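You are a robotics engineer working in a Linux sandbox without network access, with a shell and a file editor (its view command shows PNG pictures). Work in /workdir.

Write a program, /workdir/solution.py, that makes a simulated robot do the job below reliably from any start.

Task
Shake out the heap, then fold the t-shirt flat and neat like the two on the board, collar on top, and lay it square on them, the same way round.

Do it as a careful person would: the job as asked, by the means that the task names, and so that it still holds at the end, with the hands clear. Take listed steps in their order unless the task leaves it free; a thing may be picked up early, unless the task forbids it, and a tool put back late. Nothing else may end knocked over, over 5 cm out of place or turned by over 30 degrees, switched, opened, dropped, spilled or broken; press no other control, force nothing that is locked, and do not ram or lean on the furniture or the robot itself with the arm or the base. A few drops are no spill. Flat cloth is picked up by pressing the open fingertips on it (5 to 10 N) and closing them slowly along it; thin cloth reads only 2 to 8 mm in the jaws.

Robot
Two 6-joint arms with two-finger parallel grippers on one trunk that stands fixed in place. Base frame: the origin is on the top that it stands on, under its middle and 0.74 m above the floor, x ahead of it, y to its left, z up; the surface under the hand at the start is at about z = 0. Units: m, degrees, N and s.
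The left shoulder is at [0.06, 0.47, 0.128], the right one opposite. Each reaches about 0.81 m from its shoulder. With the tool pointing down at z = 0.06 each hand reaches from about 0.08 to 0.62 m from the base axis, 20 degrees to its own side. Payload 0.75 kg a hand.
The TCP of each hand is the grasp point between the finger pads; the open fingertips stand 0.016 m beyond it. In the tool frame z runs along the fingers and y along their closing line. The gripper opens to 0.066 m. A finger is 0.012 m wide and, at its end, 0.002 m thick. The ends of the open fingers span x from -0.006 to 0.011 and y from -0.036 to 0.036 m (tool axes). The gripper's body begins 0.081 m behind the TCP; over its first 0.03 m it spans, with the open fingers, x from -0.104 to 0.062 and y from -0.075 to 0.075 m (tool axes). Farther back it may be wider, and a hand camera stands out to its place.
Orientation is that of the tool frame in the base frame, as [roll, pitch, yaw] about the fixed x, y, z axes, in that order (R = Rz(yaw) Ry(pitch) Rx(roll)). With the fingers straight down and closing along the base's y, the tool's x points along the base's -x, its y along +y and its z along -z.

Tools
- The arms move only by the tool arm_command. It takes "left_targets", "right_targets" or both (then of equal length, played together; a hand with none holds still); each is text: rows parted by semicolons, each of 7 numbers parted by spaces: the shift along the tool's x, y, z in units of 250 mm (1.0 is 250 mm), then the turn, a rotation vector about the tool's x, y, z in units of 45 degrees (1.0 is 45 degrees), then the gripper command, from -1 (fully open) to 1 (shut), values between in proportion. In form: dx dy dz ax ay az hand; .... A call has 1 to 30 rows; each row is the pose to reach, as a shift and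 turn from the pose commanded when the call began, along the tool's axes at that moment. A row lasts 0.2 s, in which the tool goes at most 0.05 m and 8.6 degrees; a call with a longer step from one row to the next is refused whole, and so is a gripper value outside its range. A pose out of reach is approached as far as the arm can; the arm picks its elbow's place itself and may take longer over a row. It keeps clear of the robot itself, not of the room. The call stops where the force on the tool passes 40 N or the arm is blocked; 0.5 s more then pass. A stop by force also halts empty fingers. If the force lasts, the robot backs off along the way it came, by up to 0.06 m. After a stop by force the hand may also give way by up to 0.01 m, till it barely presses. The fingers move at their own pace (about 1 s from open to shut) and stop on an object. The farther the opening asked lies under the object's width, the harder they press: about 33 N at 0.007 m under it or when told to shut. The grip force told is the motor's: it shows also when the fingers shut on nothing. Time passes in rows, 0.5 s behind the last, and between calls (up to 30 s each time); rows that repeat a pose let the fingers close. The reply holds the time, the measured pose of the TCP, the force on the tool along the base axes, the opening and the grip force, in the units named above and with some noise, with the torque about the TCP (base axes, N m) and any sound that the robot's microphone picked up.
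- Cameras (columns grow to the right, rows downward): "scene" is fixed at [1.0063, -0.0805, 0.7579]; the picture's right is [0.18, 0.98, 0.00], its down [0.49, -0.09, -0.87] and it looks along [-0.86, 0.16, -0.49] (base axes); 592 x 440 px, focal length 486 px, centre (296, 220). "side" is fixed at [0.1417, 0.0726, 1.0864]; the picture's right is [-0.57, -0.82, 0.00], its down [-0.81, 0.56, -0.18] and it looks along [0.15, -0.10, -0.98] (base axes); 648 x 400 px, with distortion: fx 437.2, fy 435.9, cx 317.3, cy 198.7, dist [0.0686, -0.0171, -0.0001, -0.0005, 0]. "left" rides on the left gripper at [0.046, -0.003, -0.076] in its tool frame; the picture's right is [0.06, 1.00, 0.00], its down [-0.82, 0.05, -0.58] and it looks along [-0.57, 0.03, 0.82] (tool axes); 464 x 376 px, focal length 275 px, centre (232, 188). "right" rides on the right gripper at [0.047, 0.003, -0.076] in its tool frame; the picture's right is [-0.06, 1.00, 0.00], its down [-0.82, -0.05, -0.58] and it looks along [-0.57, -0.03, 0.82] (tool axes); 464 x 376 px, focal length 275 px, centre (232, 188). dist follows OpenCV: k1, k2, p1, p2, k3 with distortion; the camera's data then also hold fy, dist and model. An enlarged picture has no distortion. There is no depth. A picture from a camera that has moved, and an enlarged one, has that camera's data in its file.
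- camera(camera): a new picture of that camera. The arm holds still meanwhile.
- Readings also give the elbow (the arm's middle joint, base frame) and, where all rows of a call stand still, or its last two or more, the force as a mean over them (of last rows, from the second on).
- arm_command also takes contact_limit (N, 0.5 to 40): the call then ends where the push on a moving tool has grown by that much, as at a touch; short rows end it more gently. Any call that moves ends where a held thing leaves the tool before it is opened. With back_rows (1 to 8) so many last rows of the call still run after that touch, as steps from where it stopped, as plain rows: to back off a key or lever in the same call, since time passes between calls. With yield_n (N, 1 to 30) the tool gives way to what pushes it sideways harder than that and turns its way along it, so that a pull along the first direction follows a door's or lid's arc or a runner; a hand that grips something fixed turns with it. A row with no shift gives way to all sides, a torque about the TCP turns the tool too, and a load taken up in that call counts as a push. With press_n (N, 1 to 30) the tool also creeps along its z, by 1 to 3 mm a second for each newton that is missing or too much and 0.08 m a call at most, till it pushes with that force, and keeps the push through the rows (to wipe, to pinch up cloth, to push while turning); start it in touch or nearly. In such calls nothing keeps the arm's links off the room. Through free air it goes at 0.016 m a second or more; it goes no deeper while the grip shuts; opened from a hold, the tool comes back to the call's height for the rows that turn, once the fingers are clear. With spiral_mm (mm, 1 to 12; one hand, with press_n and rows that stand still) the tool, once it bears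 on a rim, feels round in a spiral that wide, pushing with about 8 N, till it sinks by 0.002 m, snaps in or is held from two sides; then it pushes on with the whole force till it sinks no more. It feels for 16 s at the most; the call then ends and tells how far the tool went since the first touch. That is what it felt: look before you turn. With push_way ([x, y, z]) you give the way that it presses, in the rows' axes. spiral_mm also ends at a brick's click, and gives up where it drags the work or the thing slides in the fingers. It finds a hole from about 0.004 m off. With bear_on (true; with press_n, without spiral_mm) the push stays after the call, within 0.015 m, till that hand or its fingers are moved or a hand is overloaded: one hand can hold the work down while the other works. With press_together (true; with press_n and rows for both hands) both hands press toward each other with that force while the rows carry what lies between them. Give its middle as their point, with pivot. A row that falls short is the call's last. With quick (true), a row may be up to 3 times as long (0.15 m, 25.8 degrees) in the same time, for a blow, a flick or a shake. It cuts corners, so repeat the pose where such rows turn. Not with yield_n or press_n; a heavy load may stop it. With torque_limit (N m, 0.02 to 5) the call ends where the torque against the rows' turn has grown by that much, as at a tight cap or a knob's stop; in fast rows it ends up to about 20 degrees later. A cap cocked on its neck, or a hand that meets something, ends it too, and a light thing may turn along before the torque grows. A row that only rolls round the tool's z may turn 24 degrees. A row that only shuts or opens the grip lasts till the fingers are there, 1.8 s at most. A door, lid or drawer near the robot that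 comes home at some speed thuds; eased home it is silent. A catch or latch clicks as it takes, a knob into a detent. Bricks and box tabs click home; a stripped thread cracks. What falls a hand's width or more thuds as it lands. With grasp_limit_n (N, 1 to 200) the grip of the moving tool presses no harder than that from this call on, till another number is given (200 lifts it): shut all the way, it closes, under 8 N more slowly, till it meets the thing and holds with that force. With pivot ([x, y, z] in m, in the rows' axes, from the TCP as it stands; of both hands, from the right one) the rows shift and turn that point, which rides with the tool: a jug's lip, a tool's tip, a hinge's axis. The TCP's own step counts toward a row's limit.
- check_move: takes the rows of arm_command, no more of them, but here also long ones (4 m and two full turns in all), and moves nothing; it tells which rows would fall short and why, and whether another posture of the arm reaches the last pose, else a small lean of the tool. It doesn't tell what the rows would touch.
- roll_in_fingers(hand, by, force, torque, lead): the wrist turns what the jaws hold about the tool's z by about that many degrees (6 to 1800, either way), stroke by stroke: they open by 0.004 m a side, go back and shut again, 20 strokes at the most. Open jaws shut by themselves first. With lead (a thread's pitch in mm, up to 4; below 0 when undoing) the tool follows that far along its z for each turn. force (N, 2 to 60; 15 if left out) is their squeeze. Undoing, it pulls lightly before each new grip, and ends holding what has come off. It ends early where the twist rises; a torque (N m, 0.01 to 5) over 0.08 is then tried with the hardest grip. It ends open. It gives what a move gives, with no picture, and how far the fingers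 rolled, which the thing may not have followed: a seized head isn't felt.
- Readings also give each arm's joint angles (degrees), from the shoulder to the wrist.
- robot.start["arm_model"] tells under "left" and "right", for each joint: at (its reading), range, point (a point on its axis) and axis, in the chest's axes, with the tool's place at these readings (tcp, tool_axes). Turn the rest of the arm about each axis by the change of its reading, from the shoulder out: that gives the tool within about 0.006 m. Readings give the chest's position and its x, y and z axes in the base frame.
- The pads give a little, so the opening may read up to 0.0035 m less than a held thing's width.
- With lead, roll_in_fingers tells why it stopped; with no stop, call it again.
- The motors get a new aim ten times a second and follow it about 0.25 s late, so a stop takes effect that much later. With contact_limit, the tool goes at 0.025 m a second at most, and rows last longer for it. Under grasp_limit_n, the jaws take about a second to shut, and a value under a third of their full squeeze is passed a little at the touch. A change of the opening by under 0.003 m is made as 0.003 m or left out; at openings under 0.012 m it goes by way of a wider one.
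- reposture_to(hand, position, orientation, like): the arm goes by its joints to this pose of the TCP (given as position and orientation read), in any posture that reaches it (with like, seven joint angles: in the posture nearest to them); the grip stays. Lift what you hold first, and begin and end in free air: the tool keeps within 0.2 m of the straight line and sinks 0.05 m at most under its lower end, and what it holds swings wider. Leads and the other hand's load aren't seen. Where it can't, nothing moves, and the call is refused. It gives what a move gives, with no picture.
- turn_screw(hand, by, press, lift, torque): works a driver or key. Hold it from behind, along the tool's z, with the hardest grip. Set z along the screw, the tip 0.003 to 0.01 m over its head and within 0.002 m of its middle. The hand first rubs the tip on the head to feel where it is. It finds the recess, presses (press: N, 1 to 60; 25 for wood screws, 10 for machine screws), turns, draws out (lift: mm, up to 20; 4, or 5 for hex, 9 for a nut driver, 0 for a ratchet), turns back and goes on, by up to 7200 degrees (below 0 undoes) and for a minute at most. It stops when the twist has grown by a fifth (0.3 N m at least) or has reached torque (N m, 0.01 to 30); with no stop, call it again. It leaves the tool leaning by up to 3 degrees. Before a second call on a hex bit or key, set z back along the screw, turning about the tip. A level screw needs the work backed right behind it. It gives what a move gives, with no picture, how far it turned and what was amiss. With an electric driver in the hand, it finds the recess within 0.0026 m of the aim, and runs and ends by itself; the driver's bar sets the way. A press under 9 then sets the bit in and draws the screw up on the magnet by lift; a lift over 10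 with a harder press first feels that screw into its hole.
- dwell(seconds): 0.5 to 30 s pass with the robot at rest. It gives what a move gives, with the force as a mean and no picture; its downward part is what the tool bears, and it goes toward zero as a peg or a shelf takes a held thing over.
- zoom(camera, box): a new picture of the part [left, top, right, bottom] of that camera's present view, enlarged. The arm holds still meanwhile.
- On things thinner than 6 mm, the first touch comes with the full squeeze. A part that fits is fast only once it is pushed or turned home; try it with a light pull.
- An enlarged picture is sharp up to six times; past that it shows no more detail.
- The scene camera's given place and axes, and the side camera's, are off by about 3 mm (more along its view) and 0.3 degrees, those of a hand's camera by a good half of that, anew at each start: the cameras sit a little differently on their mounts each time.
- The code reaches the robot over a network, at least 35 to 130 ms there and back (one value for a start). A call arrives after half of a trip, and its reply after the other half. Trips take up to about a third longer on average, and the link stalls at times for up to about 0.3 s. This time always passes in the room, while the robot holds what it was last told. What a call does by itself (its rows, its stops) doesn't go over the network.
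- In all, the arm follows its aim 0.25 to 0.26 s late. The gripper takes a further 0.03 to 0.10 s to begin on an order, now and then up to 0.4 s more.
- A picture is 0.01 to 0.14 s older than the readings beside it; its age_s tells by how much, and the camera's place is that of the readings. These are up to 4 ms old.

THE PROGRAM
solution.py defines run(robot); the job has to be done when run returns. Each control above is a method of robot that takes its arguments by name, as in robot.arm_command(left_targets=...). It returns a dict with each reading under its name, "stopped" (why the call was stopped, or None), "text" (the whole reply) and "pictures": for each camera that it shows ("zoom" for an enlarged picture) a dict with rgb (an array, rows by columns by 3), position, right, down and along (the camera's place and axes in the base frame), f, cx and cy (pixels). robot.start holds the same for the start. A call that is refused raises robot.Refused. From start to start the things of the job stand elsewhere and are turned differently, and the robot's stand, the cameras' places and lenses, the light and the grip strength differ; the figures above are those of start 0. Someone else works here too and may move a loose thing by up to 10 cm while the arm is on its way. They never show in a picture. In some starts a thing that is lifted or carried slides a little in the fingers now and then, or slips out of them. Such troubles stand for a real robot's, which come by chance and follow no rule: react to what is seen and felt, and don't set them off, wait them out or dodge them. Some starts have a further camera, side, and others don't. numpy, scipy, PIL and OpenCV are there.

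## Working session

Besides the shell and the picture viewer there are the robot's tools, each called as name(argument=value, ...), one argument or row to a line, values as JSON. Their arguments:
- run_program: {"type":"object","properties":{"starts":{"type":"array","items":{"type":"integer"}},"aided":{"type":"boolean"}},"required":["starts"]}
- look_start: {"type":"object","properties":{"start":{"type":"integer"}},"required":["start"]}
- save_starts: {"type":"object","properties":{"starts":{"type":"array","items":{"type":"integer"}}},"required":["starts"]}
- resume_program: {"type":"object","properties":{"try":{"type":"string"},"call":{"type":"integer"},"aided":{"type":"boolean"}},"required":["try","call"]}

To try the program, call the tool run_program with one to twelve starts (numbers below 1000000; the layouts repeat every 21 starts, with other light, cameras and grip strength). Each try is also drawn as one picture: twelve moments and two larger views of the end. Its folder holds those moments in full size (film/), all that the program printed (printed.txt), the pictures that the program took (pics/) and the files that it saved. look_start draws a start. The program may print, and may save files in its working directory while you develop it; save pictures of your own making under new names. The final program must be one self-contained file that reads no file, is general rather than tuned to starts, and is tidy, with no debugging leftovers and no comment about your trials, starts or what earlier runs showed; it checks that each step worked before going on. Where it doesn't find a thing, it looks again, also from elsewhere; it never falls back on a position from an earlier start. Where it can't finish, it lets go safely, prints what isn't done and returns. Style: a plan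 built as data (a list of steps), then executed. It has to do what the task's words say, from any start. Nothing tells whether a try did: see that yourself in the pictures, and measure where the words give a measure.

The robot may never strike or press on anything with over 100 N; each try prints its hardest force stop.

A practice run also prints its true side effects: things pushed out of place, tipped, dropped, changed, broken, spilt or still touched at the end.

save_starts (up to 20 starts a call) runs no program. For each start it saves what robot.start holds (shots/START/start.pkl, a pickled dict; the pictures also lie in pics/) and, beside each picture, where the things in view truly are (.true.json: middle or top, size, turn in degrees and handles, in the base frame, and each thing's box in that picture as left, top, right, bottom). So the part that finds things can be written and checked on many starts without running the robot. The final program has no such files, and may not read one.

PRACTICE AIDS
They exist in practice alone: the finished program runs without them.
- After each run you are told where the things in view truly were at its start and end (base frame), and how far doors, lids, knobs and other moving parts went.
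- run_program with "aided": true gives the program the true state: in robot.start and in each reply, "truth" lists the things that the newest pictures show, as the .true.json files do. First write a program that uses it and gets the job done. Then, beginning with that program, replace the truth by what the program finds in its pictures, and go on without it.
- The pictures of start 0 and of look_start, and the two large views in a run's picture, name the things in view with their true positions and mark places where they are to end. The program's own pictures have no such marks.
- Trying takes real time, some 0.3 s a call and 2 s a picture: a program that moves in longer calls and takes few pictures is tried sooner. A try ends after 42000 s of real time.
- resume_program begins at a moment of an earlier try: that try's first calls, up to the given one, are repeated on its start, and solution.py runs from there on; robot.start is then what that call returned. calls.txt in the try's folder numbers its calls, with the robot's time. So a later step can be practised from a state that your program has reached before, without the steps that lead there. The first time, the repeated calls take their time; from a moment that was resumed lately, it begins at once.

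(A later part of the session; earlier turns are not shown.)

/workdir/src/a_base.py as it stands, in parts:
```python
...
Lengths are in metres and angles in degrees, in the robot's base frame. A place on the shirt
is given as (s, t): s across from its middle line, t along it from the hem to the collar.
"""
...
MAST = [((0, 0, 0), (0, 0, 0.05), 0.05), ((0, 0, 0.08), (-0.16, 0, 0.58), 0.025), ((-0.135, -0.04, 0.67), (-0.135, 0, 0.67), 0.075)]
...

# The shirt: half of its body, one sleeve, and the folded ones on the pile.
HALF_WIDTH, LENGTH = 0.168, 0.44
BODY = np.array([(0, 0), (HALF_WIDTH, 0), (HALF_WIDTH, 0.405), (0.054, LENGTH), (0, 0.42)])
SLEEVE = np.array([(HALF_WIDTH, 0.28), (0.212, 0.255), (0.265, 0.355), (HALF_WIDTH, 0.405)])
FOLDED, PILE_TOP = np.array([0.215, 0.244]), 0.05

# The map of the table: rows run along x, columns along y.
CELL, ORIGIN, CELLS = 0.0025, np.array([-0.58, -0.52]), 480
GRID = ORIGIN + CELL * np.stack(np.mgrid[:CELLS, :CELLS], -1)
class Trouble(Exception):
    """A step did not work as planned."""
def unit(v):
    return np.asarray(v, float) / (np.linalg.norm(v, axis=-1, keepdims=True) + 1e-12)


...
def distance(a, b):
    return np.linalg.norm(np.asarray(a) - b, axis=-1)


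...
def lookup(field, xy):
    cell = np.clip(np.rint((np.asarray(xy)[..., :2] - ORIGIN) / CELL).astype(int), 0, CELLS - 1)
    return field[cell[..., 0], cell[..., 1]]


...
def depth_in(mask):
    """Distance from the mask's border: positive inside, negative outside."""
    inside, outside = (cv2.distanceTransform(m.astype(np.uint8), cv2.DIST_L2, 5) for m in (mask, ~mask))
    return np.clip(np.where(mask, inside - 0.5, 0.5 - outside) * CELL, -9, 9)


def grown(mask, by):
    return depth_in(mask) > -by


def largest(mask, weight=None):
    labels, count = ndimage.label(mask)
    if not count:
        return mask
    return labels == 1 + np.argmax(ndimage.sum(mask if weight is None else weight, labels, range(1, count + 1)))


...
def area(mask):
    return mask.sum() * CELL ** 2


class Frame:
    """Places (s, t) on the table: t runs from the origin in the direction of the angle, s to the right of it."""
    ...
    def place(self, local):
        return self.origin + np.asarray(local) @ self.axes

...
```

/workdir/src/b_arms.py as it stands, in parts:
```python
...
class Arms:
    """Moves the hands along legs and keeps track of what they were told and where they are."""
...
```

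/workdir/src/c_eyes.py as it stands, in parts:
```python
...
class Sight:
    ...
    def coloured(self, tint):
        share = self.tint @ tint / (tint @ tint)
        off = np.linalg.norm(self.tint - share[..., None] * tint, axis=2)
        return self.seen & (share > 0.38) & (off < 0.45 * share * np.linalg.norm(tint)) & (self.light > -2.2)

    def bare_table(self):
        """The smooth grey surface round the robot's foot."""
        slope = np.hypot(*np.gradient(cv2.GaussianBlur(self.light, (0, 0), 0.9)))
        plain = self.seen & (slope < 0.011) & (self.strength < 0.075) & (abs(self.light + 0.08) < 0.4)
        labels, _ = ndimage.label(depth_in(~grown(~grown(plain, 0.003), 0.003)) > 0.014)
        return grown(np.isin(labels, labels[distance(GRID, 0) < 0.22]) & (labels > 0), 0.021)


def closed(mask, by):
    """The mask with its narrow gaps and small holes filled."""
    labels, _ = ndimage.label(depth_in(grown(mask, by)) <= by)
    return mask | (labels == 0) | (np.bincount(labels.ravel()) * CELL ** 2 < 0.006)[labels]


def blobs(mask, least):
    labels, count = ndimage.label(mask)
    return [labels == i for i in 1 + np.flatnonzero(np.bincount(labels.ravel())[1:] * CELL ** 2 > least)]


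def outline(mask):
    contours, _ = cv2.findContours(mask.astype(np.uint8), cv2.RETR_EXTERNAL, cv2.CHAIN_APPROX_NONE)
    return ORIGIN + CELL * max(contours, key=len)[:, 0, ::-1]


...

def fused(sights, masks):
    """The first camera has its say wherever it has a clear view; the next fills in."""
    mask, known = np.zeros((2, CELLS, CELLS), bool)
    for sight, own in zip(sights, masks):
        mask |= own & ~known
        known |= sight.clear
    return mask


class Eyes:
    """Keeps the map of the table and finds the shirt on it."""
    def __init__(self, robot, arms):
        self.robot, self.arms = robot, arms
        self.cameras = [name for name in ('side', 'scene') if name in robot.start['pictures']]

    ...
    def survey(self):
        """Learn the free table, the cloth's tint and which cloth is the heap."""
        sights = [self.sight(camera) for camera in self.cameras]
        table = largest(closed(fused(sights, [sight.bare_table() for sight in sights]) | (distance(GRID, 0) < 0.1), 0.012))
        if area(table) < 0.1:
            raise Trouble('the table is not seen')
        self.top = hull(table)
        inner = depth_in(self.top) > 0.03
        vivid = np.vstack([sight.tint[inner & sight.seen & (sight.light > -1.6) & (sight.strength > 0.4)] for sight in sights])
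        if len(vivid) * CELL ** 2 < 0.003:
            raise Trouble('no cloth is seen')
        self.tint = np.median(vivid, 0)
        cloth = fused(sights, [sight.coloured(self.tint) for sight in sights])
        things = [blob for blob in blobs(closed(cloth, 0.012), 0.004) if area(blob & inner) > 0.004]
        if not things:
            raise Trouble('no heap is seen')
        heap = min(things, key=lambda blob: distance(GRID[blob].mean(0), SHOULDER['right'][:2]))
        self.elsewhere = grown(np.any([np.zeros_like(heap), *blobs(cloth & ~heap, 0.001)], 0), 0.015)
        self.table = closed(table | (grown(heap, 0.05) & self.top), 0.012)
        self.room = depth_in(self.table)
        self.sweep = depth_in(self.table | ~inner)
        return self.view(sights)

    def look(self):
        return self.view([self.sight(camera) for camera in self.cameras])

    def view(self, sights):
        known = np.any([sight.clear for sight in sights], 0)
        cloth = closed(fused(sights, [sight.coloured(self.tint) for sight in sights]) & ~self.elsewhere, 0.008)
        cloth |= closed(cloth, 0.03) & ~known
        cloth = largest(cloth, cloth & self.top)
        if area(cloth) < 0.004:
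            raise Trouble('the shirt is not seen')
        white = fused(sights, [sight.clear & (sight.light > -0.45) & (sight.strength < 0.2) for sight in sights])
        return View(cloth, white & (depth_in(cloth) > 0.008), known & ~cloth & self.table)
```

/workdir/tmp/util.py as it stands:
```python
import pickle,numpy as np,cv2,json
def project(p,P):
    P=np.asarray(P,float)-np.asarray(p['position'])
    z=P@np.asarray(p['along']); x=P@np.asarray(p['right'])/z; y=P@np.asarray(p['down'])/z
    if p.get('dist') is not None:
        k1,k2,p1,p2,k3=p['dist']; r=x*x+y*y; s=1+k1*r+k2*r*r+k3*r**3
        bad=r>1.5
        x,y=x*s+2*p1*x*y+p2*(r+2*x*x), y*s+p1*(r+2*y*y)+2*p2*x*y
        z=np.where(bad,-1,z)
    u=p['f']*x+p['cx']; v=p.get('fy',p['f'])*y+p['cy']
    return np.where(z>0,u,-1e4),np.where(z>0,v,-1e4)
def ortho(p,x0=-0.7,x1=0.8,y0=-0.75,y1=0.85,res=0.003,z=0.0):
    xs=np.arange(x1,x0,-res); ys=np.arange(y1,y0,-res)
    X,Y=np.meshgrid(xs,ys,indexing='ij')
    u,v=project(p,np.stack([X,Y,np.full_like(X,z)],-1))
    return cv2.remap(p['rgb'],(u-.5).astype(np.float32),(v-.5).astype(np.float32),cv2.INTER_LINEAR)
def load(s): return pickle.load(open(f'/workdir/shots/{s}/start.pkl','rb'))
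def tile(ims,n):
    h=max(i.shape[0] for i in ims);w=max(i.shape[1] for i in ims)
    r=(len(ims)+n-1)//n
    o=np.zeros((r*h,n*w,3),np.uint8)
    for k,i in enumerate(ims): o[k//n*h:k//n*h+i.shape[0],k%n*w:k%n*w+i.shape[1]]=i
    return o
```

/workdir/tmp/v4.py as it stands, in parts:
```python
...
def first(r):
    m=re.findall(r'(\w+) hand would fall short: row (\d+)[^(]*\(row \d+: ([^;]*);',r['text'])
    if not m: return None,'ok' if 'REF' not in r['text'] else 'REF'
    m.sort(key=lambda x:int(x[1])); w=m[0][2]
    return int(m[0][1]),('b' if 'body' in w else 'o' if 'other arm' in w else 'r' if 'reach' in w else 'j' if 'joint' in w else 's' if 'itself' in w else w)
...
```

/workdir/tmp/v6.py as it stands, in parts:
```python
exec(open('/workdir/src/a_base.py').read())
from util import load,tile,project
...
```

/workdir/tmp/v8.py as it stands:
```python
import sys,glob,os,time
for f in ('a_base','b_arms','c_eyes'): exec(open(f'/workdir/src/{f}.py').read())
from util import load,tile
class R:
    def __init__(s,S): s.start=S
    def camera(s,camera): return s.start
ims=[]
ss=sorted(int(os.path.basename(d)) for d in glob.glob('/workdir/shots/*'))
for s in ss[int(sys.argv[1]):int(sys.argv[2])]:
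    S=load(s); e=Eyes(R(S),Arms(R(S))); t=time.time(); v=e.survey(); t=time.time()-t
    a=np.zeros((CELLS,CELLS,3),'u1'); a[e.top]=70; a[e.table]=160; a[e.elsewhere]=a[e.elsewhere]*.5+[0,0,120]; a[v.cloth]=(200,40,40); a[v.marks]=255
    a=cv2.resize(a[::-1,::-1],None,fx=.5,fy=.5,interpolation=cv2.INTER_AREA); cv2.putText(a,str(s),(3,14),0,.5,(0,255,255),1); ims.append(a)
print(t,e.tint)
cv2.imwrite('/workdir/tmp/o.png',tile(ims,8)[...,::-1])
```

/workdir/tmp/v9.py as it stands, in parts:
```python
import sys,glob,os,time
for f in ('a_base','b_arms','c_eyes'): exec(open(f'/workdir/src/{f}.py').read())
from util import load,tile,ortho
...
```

View /workdir/tmp/o.png

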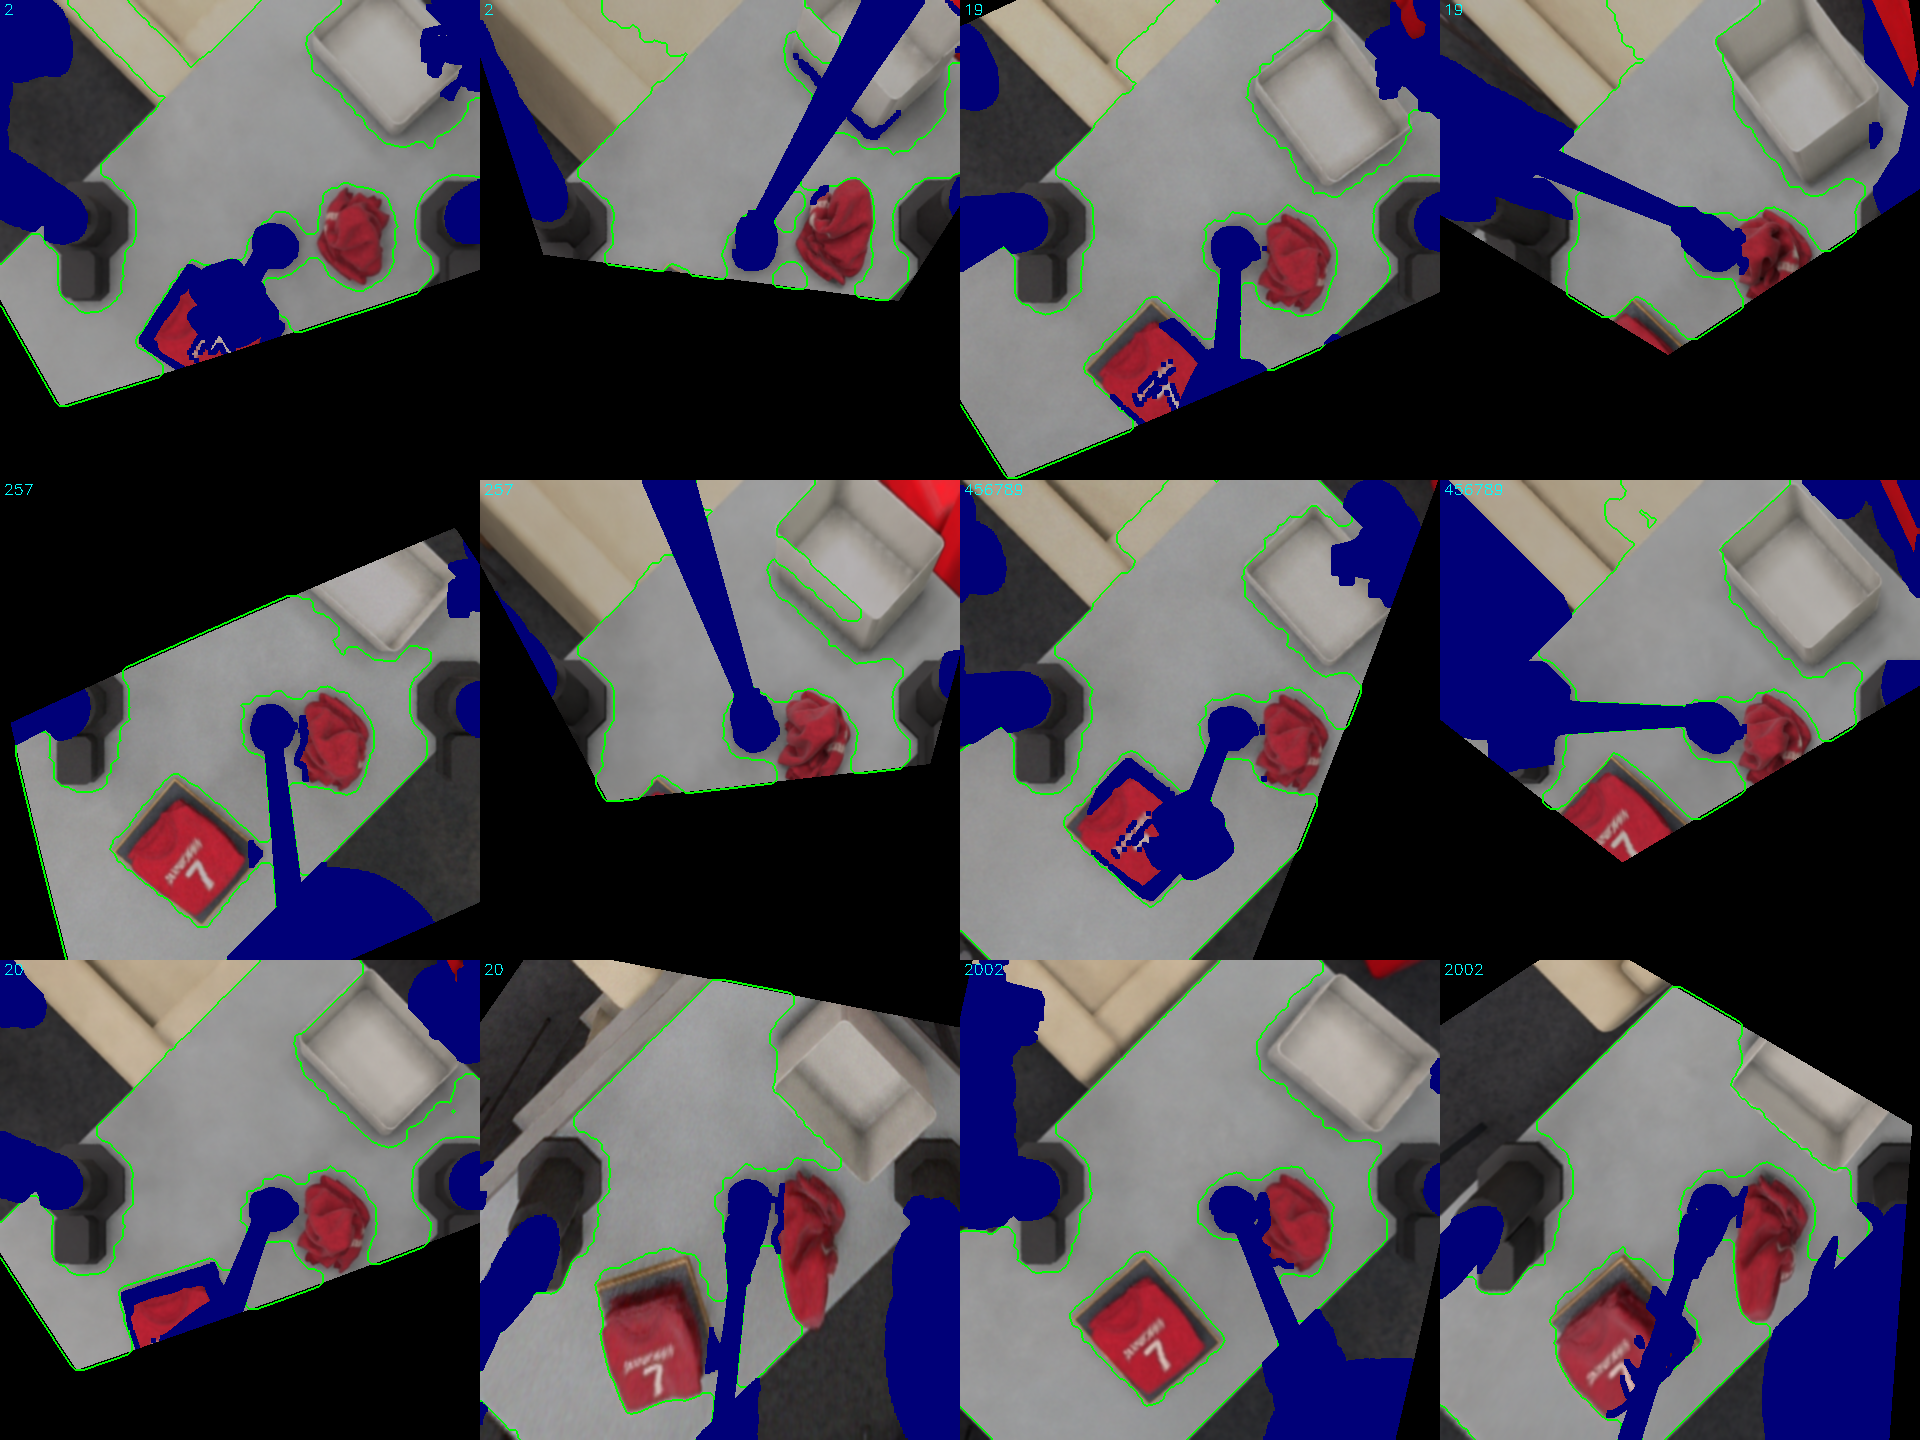

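```bash
cd /workdir; python3 - <<'EOF'
s=open('src/c_eyes.py').read()
s=s.replace('''        slope = np.hypot(*np.gradient(cv2.GaussianBlur(self.light, (0, 0), 0.9)))
        plain = self.seen & (slope < 0.011) & (self.strength < 0.075) & (abs(self.light + 0.08) < 0.4)
''','''        plain = self.seen & (self.strength < 0.075) & (abs(self.light + 0.08) < 0.4)
        for field, blur, limit in ((self.light, 0.9, 0.011), (self.tint[..., 0] - self.tint[..., 2], 2.0, 0.006)):
            plain &= np.hypot(*np.gradient(cv2.GaussianBlur(field, (0, 0), blur))) < limit
''')
s=s.replace('''        table = largest(closed(fused(sights, [sight.bare_table() for sight in sights]) | (distance(GRID, 0) < 0.1), 0.012))
''','''        table = largest(fused(sights, [sight.bare_table() for sight in sights], 0.012) | (distance(GRID, 0) < 0.1))
''')
s=s.replace('''def fused(sights, masks):
    """The first camera has its say wherever it has a clear view; the next fills in."""
    mask, known = np.zeros((2, CELLS, CELLS), bool)
    for sight, own in zip(sights, masks):
        mask |= own & ~known
        known |= sight.clear
    return mask
''','''def fused(sights, masks, gap=0):
    """The first camera has its say wherever it has a clear view; the next fills in. Hidden strips are bridged."""
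    mask, known = np.zeros((2, CELLS, CELLS), bool)
    for sight, own in zip(sights, masks):
        mask |= own & ~known
        known |= sight.clear
    return closed(mask | (closed(mask, 0.06) & ~known), gap) if gap else mask
''')
s=s.replace('''        cloth = closed(fused(sights, [sight.coloured(self.tint) for sight in sights]) & ~self.elsewhere, 0.008)
        cloth |= closed(cloth, 0.03) & ~known
''','''        cloth = fused(sights, [sight.coloured(self.tint) & ~self.elsewhere for sight in sights], 0.008)
''')
s=s.replace('''        things = [blob for blob in blobs(closed(cloth, 0.012), 0.004)''','''        things = [blob for blob in blobs(closed(cloth, 0.008), 0.004)''')
open('src/c_eyes.py','w').write(s)
EOF
cd tmp; OPENBLAS_NUM_THREADS=1 python3 v8.py 0 60
```

```text
0.19369888305664062 [ 0.41331828 -0.27558792 -0.13659608]
```

View /workdir/tmp/o.png

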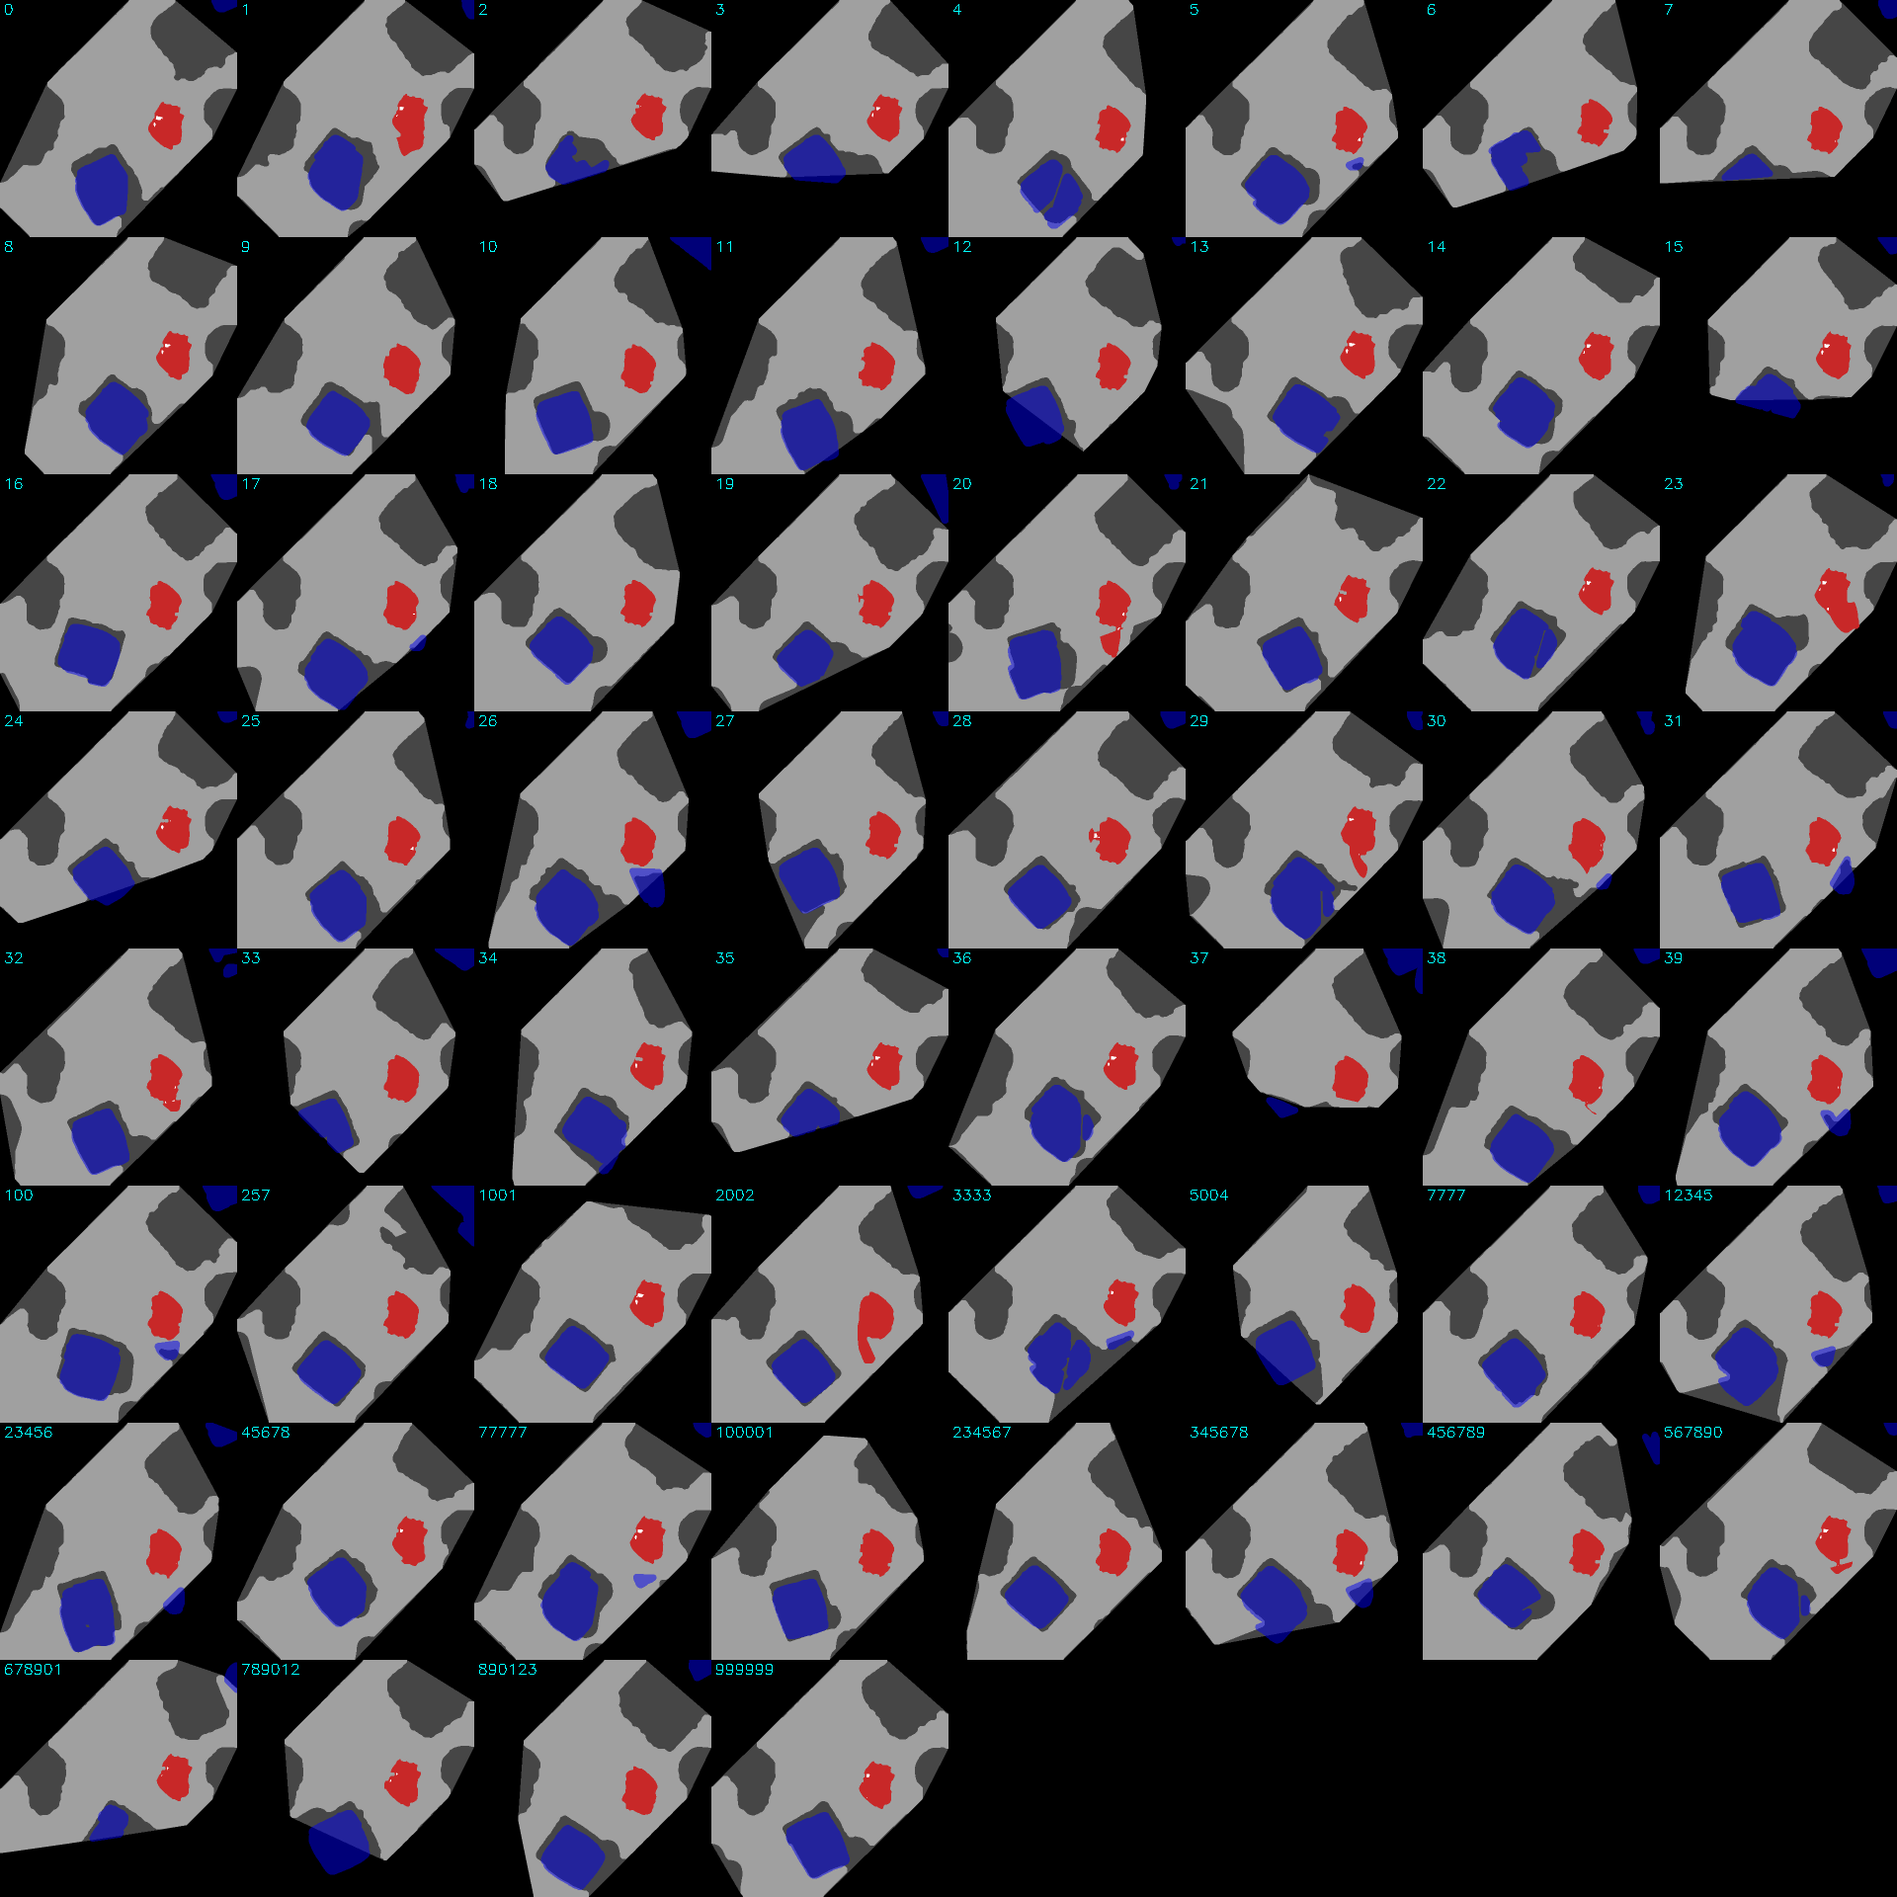

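```bash
cd /workdir; python3 - <<'EOF'
s=open('src/a_base.py').read()
a=s.index("# The shirt: half"); b=s.index("# The map of the table")
s=s[:a]+'''# The shirt: half of its body, one sleeve, and the folded ones on the pile.
SIDE, HEM, COLLAR = 0.168, -0.22, 0.22
BODY = np.array([(0, HEM), (SIDE, HEM), (SIDE, 0.185), (0.054, COLLAR), (0, 0.2)])
SLEEVE = np.array([(SIDE, 0.06), (0.212, 0.035), (0.265, 0.135), (SIDE, 0.185)])
ARMHOLE = np.array([0.15, 0.125])
FOLDED, PILE_TOP = np.array([0.215, 0.244]), 0.05

'''+s[b:]
s=s.replace("is given as (s, t): s across from its middle line, t along it from the hem to the collar.","is given as (s, t) from its middle: t runs toward the collar, s to the right of that, seen from above.")
s+='''def lattice(half_s, half_t, step):
    s, t = (np.linspace(-half, half, 2 * int(round(half / step)) + 1) for half in (half_s, half_t))
    return np.stack(np.meshgrid(s, t), -1).reshape(-1, 2)


def best_frame(rate, middle, angles, reach, step):
    """The best of the frames near a place, and its rating. rate is given a map from local places to rows of places."""
    origins, best = middle + lattice(reach, reach, step), (-np.inf, None)
    for angle in angles:
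        ratings = rate(lambda local: origins[:, None] + Frame((0, 0), angle).place(np.reshape(local, (-1, 2))))
        if ratings.max() > best[0]:
            best = ratings.max(), Frame(origins[ratings.argmax()], angle)
    return best[1], best[0]


'''
open('src/a_base.py','w').write(s)
s=open('src/c_eyes.py').read()
s=s.replace("self.table = closed(table | (grown(heap, 0.05) & self.top), 0.012)","self.table = closed(table | (grown(heap, 0.05) & self.top), 0.012) & (distance(GRID, 0) > MAST[0][2])")
open('src/c_eyes.py','w').write(s)
EOF
cat > src/d_shape.py <<'EOF'
def inside(polygon, points):
    """How deep the points lie in a polygon and its mirror image."""
    contour = polygon.astype(np.float32)
    return np.array([cv2.pointPolygonTest(contour, (abs(float(s)), float(t)), True) for s, t in points])


SAMPLES = lattice(0.31, 0.29, 0.0125)
IN_BODY = inside(np.vstack([BODY, (-0.1, 0.2), (-0.1, HEM)]), SAMPLES)
IN_SLEEVE = inside(SLEEVE, SAMPLES) > 0
SLEEVE_SWING = (distance(np.column_stack([abs(SAMPLES[:, 0]), SAMPLES[:, 1]]), ARMHOLE) < 0.135) & (abs(SAMPLES[:, 0]) > 0.135)
WEIGHTS = np.select([IN_BODY > 0, IN_SLEEVE, SLEEVE_SWING, IN_BODY > -0.06], [1, 0.6, 0, -1])


class Tip:
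    """A corner of the cloth's outline: its place, the way into the cloth, and how far it stands out."""

    def __init__(self, place, inward, boldness=1.0):
        self.place, self.inward, self.boldness = place, unit(inward), boldness
        self.grip = place + INSET * self.inward


def tips(view):
    """The corners of the outline, the boldest first."""
    edge = outline(depth_in(depth_in(view.cloth) > 0.004) > -0.004)[::2]
    cloth = GRID[::2, ::2][view.cloth[::2, ::2]]
    apart = distance(edge[:, None], cloth)
    boldness = sum(0.5 - (apart < radius).sum(1) * (2 * CELL) ** 2 / (np.pi * radius ** 2) for radius in (0.04, 0.08))
    found = []
    for i in np.argsort(-boldness):
        if boldness[i] > 0.12 and all(distance(edge[i], tip.place) > 0.07 for tip in found):
            found.append(Tip(edge[i], cloth[apart[i] < 0.05].mean(0) - edge[i], boldness[i]))
    return found


class Shirt(Frame):
    """The shirt's pattern laid over a view, with how well it fits."""

    def __init__(self, view, near=None, counted=True):
        evidence = cv2.GaussianBlur(view.cloth * 1.0 - view.bare, (0, 0), 2)
        used = (WEIGHTS != 0) & counted

        def rate(place):
            return lookup(evidence, place(SAMPLES[used])) @ WEIGHTS[used] / (WEIGHTS[used] > 0).sum()

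        def fitted(frame):
            frame, _ = best_frame(rate, frame.origin, frame.angle + np.arange(-15, 16, 3), 0.048, 0.012)
            return best_frame(rate, frame.origin, frame.angle + np.arange(-3, 3.1, 1), 0.009, 0.003)

        frame, rating = fitted(near or best_frame(rate, view.middle, range(0, 360, 10), 0.06, 0.02)[0])
        self.face_up = area(view.marks) > 0.0005
        self.sure = 1.0
        if near is None:
            turned, rival = fitted(Frame(frame.origin, frame.angle + 180))
            self.sure = rating - rival
            if self.face_up:
                self.sure += np.clip(2 * frame.local(GRID[view.marks].mean(0))[1], -0.1, 0.1)
            if self.sure < 0:
                frame, self.sure = turned, -self.sure
        super().__init__(frame.origin, frame.angle)
        places = self.place(SAMPLES)
        cloth, bare = lookup(view.cloth, places), lookup(view.bare, places)
        body = (IN_BODY > 0) & counted
        self.lacking = (bare & body).sum() / body.sum()
        self.covered = (cloth & body).sum() / body.sum()
        self.stray = (cloth & counted & (IN_BODY < -0.015) & ~SLEEVE_SWING).sum() / body.sum()
        self.edge = self.local(outline(view.cloth))

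    def is_open(self):
        return self.lacking < 0.14 and self.covered > 0.72 and self.stray < 0.03

    def hem_corner(self, side):
        near = self.edge[np.argmax(self.edge @ (side, -1.0))]
        return Tip(self.place(near), unit((-side, 1.0)) @ self.axes)

    def sleeve_tip(self, side):
        """The end of the sleeve on that side, or None if it does not stand out."""
        armhole = ARMHOLE * (side, 1)
        out = self.edge[(self.edge[:, 0] * side > SIDE + 0.025) & (distance(self.edge, armhole) < 0.17)]
        if len(out) < 8:
            return None
        end = out[np.argmax((out - armhole) @ unit((side, 0.25)) + distance(out, armhole))]
        return Tip(self.place(end), (armhole - (0, 0.02) - end) @ self.axes)


def box(mask, angle):
    """The frame and size of the rectangle that fits a mask, turned near the angle, and how far anything sticks out of it."""
    def sides(frame):
        local = frame.local(outline(mask))
        middle, half = (local.min(0) + local.max(0)) / 2, np.ptp(local, axis=0) / 2
        share = (local - middle) / half
        return [local[(share[:, axis] * way > 0.4) & (abs(share[:, 1 - axis]) < 0.7)] for axis in (0, 1) for way in (-1, 1)]

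    frame = Frame(GRID[mask].mean(0), angle)
    for _ in range(2):
        left, right = sides(frame)[:2]
        if min(len(left), len(right)) > 8:
            frame = Frame(frame.origin, frame.angle - np.degrees(np.mean([np.polyfit(e[:, 1], e[:, 0], 1)[0] for e in (left, right)])))
    if min(map(len, sides(frame))) < 4:
        raise Trouble('the cloth is not square')
    limits = np.array([np.median(e[:, axis]) for e, axis in zip(sides(frame), (0, 0, 1, 1))]).reshape(2, 2)
    frame, size = Frame(frame.place(limits.mean(1)), frame.angle), np.ptp(limits, axis=1) + CELL
    return frame, size, (abs(frame.local(outline(mask))) - size / 2).max(0)


EOF
sed -i 's/^FOLDED, PILE_TOP = \(.*\)$/FOLDED, PILE_TOP = \1\nINSET = 0.02  # a corner is pinched this far inside/' src/a_base.py
cat > tmp/v10.py <<'EOF'
import sys,glob,os,time,json
for f in ('a_base','b_arms','c_eyes','d_shape'): exec(open(f'/workdir/src/{f}.py').read())
from util import load,tile,ortho
class R:
    def __init__(s,S): s.start=S; s.now=S
    def camera(s,camera): return s.now
def px(p): return tuple(int(x) for x in (CELLS-1-(np.asarray(p)-ORIGIN)/CELL)[::-1])
ims=[]
for d in sorted(glob.glob('/workdir/runs/006_start*')):
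    s=int(d.split('start')[1]); S=load(s); r=R(S); e=Eyes(r,Arms(r)); e.survey(); P={}
    for k in ('side','scene'):
        f=sorted(glob.glob(d+f'/pics/*_{k}.png'))[-1]; P[k]=json.load(open(f[:-3]+'json')); P[k]['rgb']=cv2.imread(f)[...,::-1]
    r.now={'pictures':P}; t=time.time(); v=e.look(); t1=time.time(); sh=Shirt(v); t2=time.time(); T=tips(v); print(s,t1-t,t2-t1,time.time()-t2)
    g=e.sight('side'); a=(np.exp(g.light[...,None]+g.tint)*170*g.seen[...,None]).clip(0,255).astype('u1'); a[v.cloth&(depth_in(v.cloth)<.002)]=(0,255,0); a[v.marks]=(0,255,255); a=np.ascontiguousarray(a[::-1,::-1])
    for sg in (1,-1):
        for Q in (BODY,SLEEVE): cv2.polylines(a,[np.array([px(p) for p in sh.place(Q*(sg,1))])],False,(255,255,0))
    for k in T: cv2.circle(a,px(k.grip),4,(0,0,255),1); cv2.putText(a,'%.2f'%k.boldness,px(k.place),0,.4,(0,0,255),1)
    a=np.ascontiguousarray(a[:360,60:420]); cv2.putText(a,f'{s} A{area(v.cloth):.3f} l{sh.lacking:.2f} c{sh.covered:.2f} s{sh.stray:.2f} u{sh.sure:.2f} {sh.face_up:d}',(3,354),0,.45,(0,255,255),1); ims.append(a)
cv2.imwrite('/workdir/tmp/o.png',tile(ims,4)[...,::-1])
EOF
cd tmp; OPENBLAS_NUM_THREADS=1 python3 v10.py
```

```text
0 0.09452939033508301 0.11160492897033691 0.017154932022094727Traceback (most recent call last):
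  File "/workdir/tmp/v10.py", line 13, in <module>
    r.now={'pictures':P}; t=time.time(); v=e.look(); t1=time.time(); sh=Shirt(v); t2=time.time(); T=tips(v); print(s,t1-t,t2-t1,time.time()-t2)
                                           ~~~~~~^^
  File "<string>", line 122, in look
  File "<string>", line 129, in view
Trouble: the shirt is not seen
```

View /workdir/tmp/o.png

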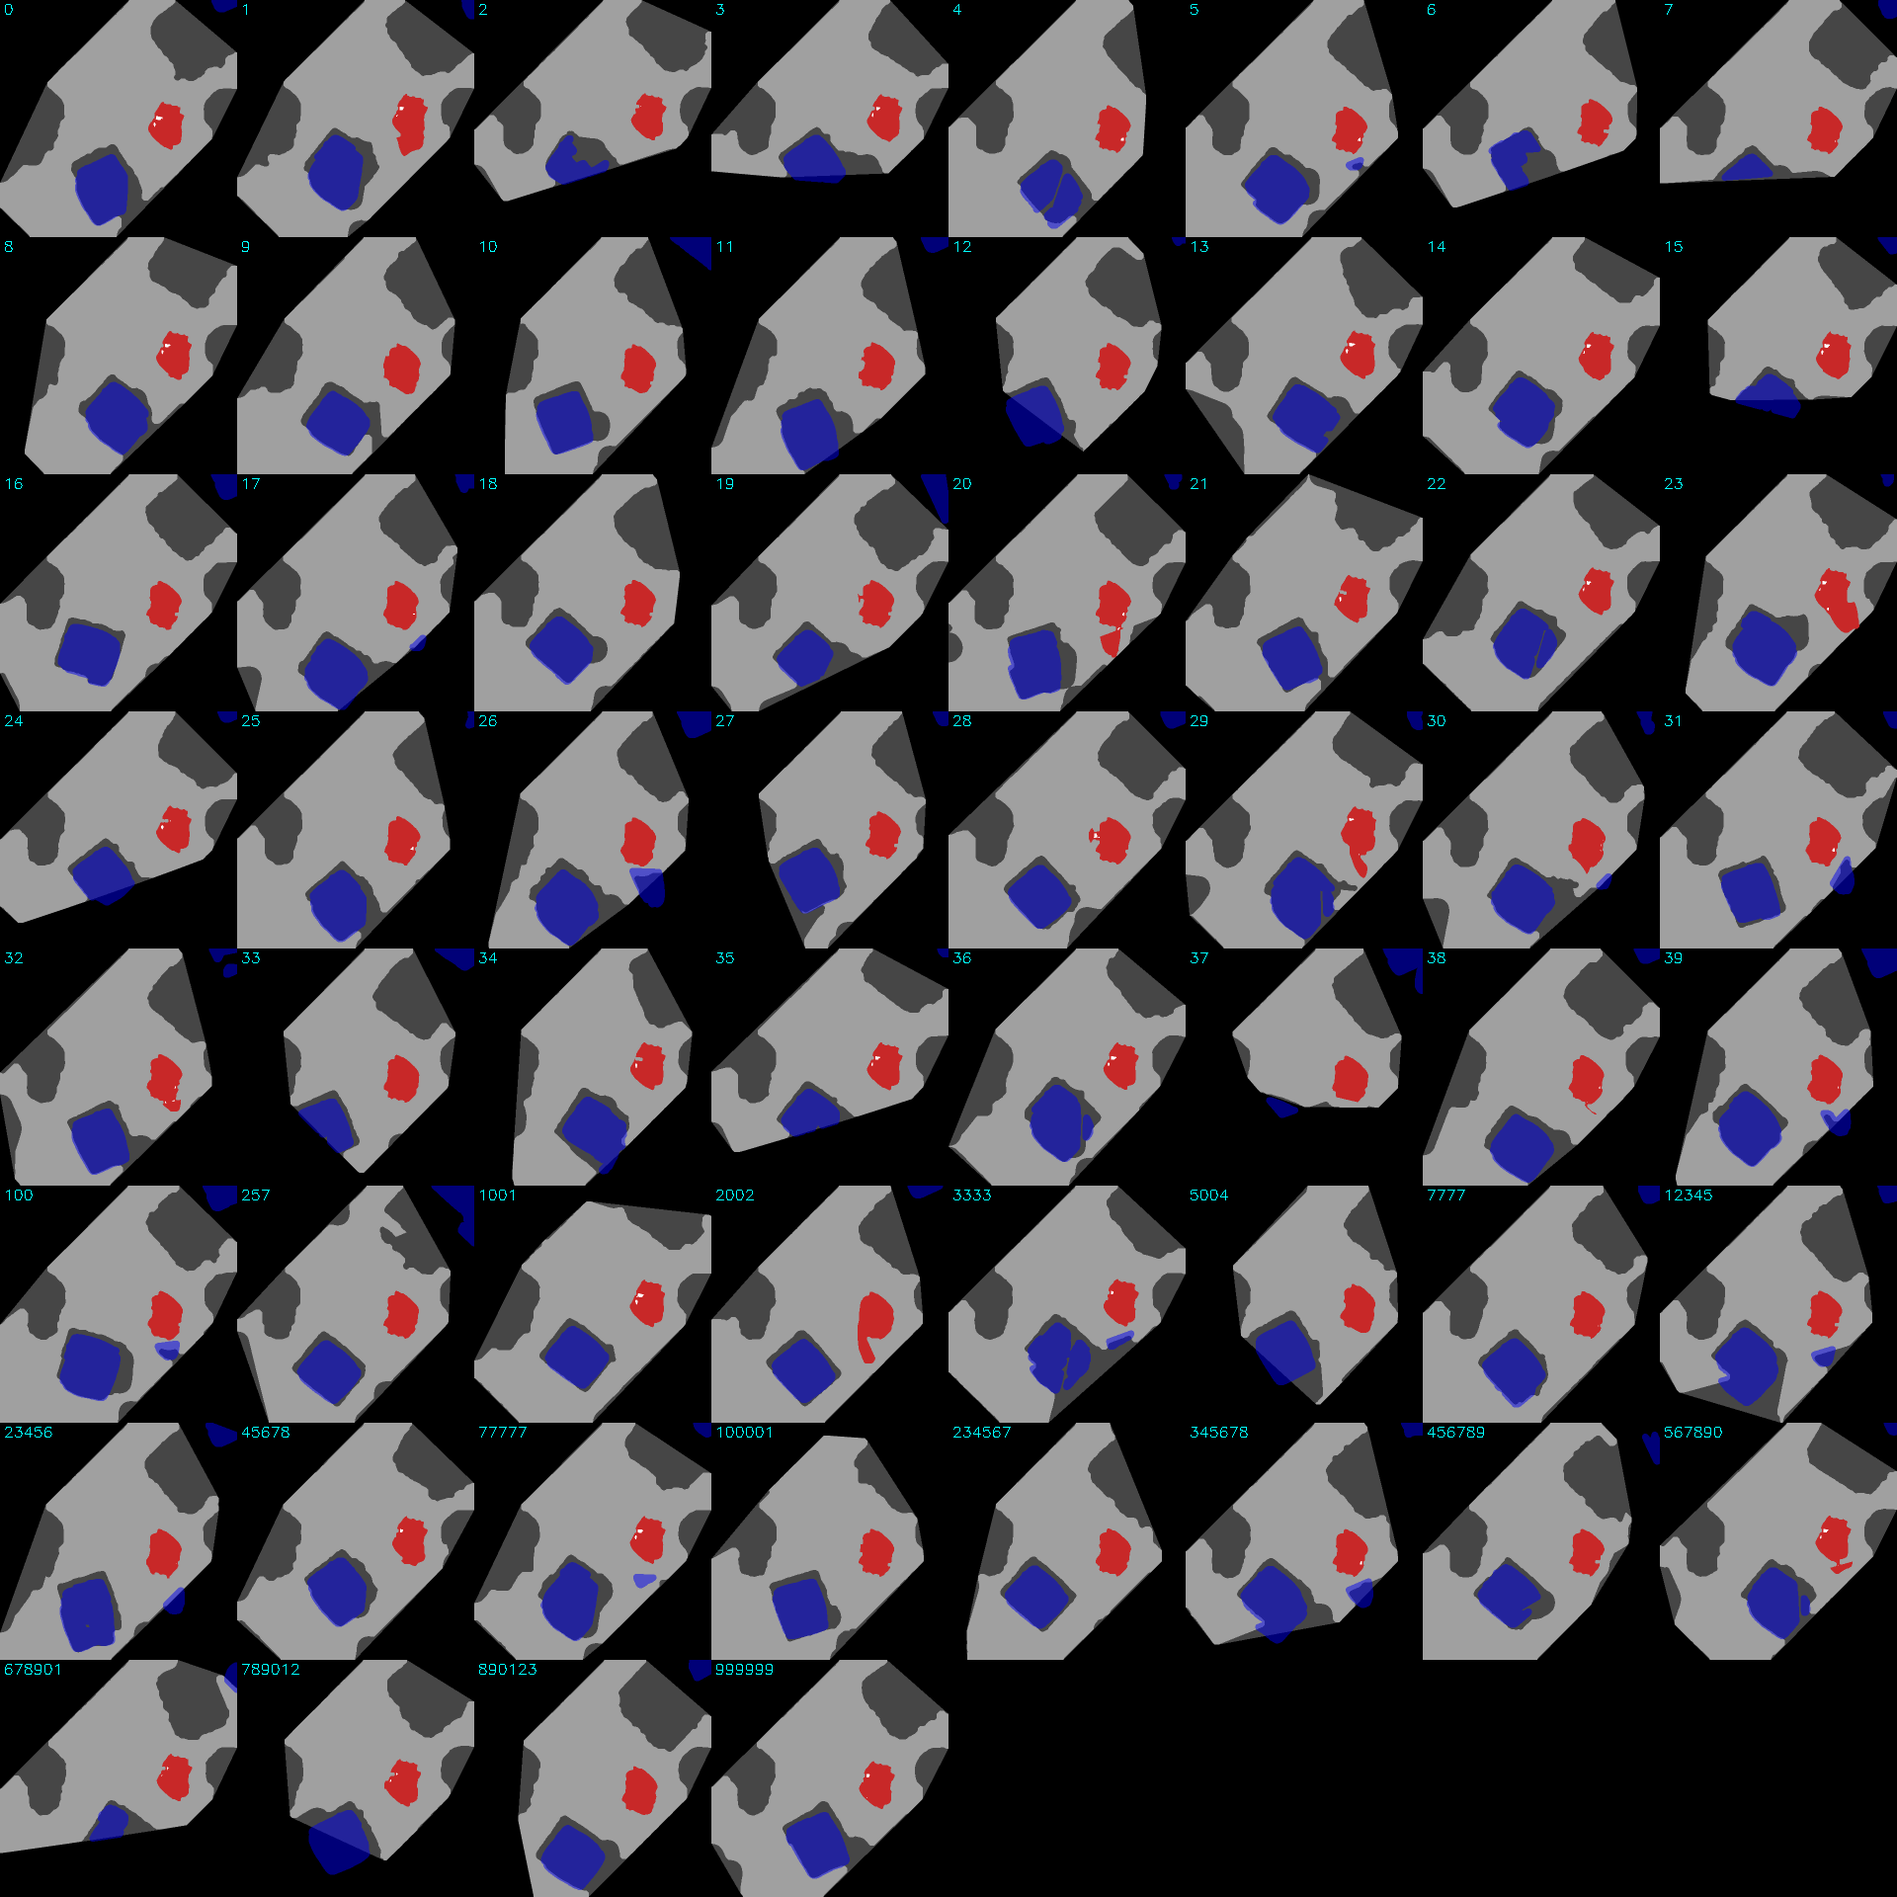

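```bash
cd /workdir/tmp; python3 - <<'EOF'
s=open('v10.py').read()
s=s.replace("    r.now={'pictures':P}; t=time.time(); v=e.look(); t1=time.time(); sh=Shirt(v); t2=time.time(); T=tips(v); print(s,t1-t,t2-t1,time.time()-t2)","""    r.now={'pictures':P}
    try: v=e.look()
    except Trouble: continue
    sh=Shirt(v); T=tips(v)""")
open('v10.py','w').write(s)
EOF
rm o.png; OPENBLAS_NUM_THREADS=1 python3 v10.py
```

```text
(no output)
```

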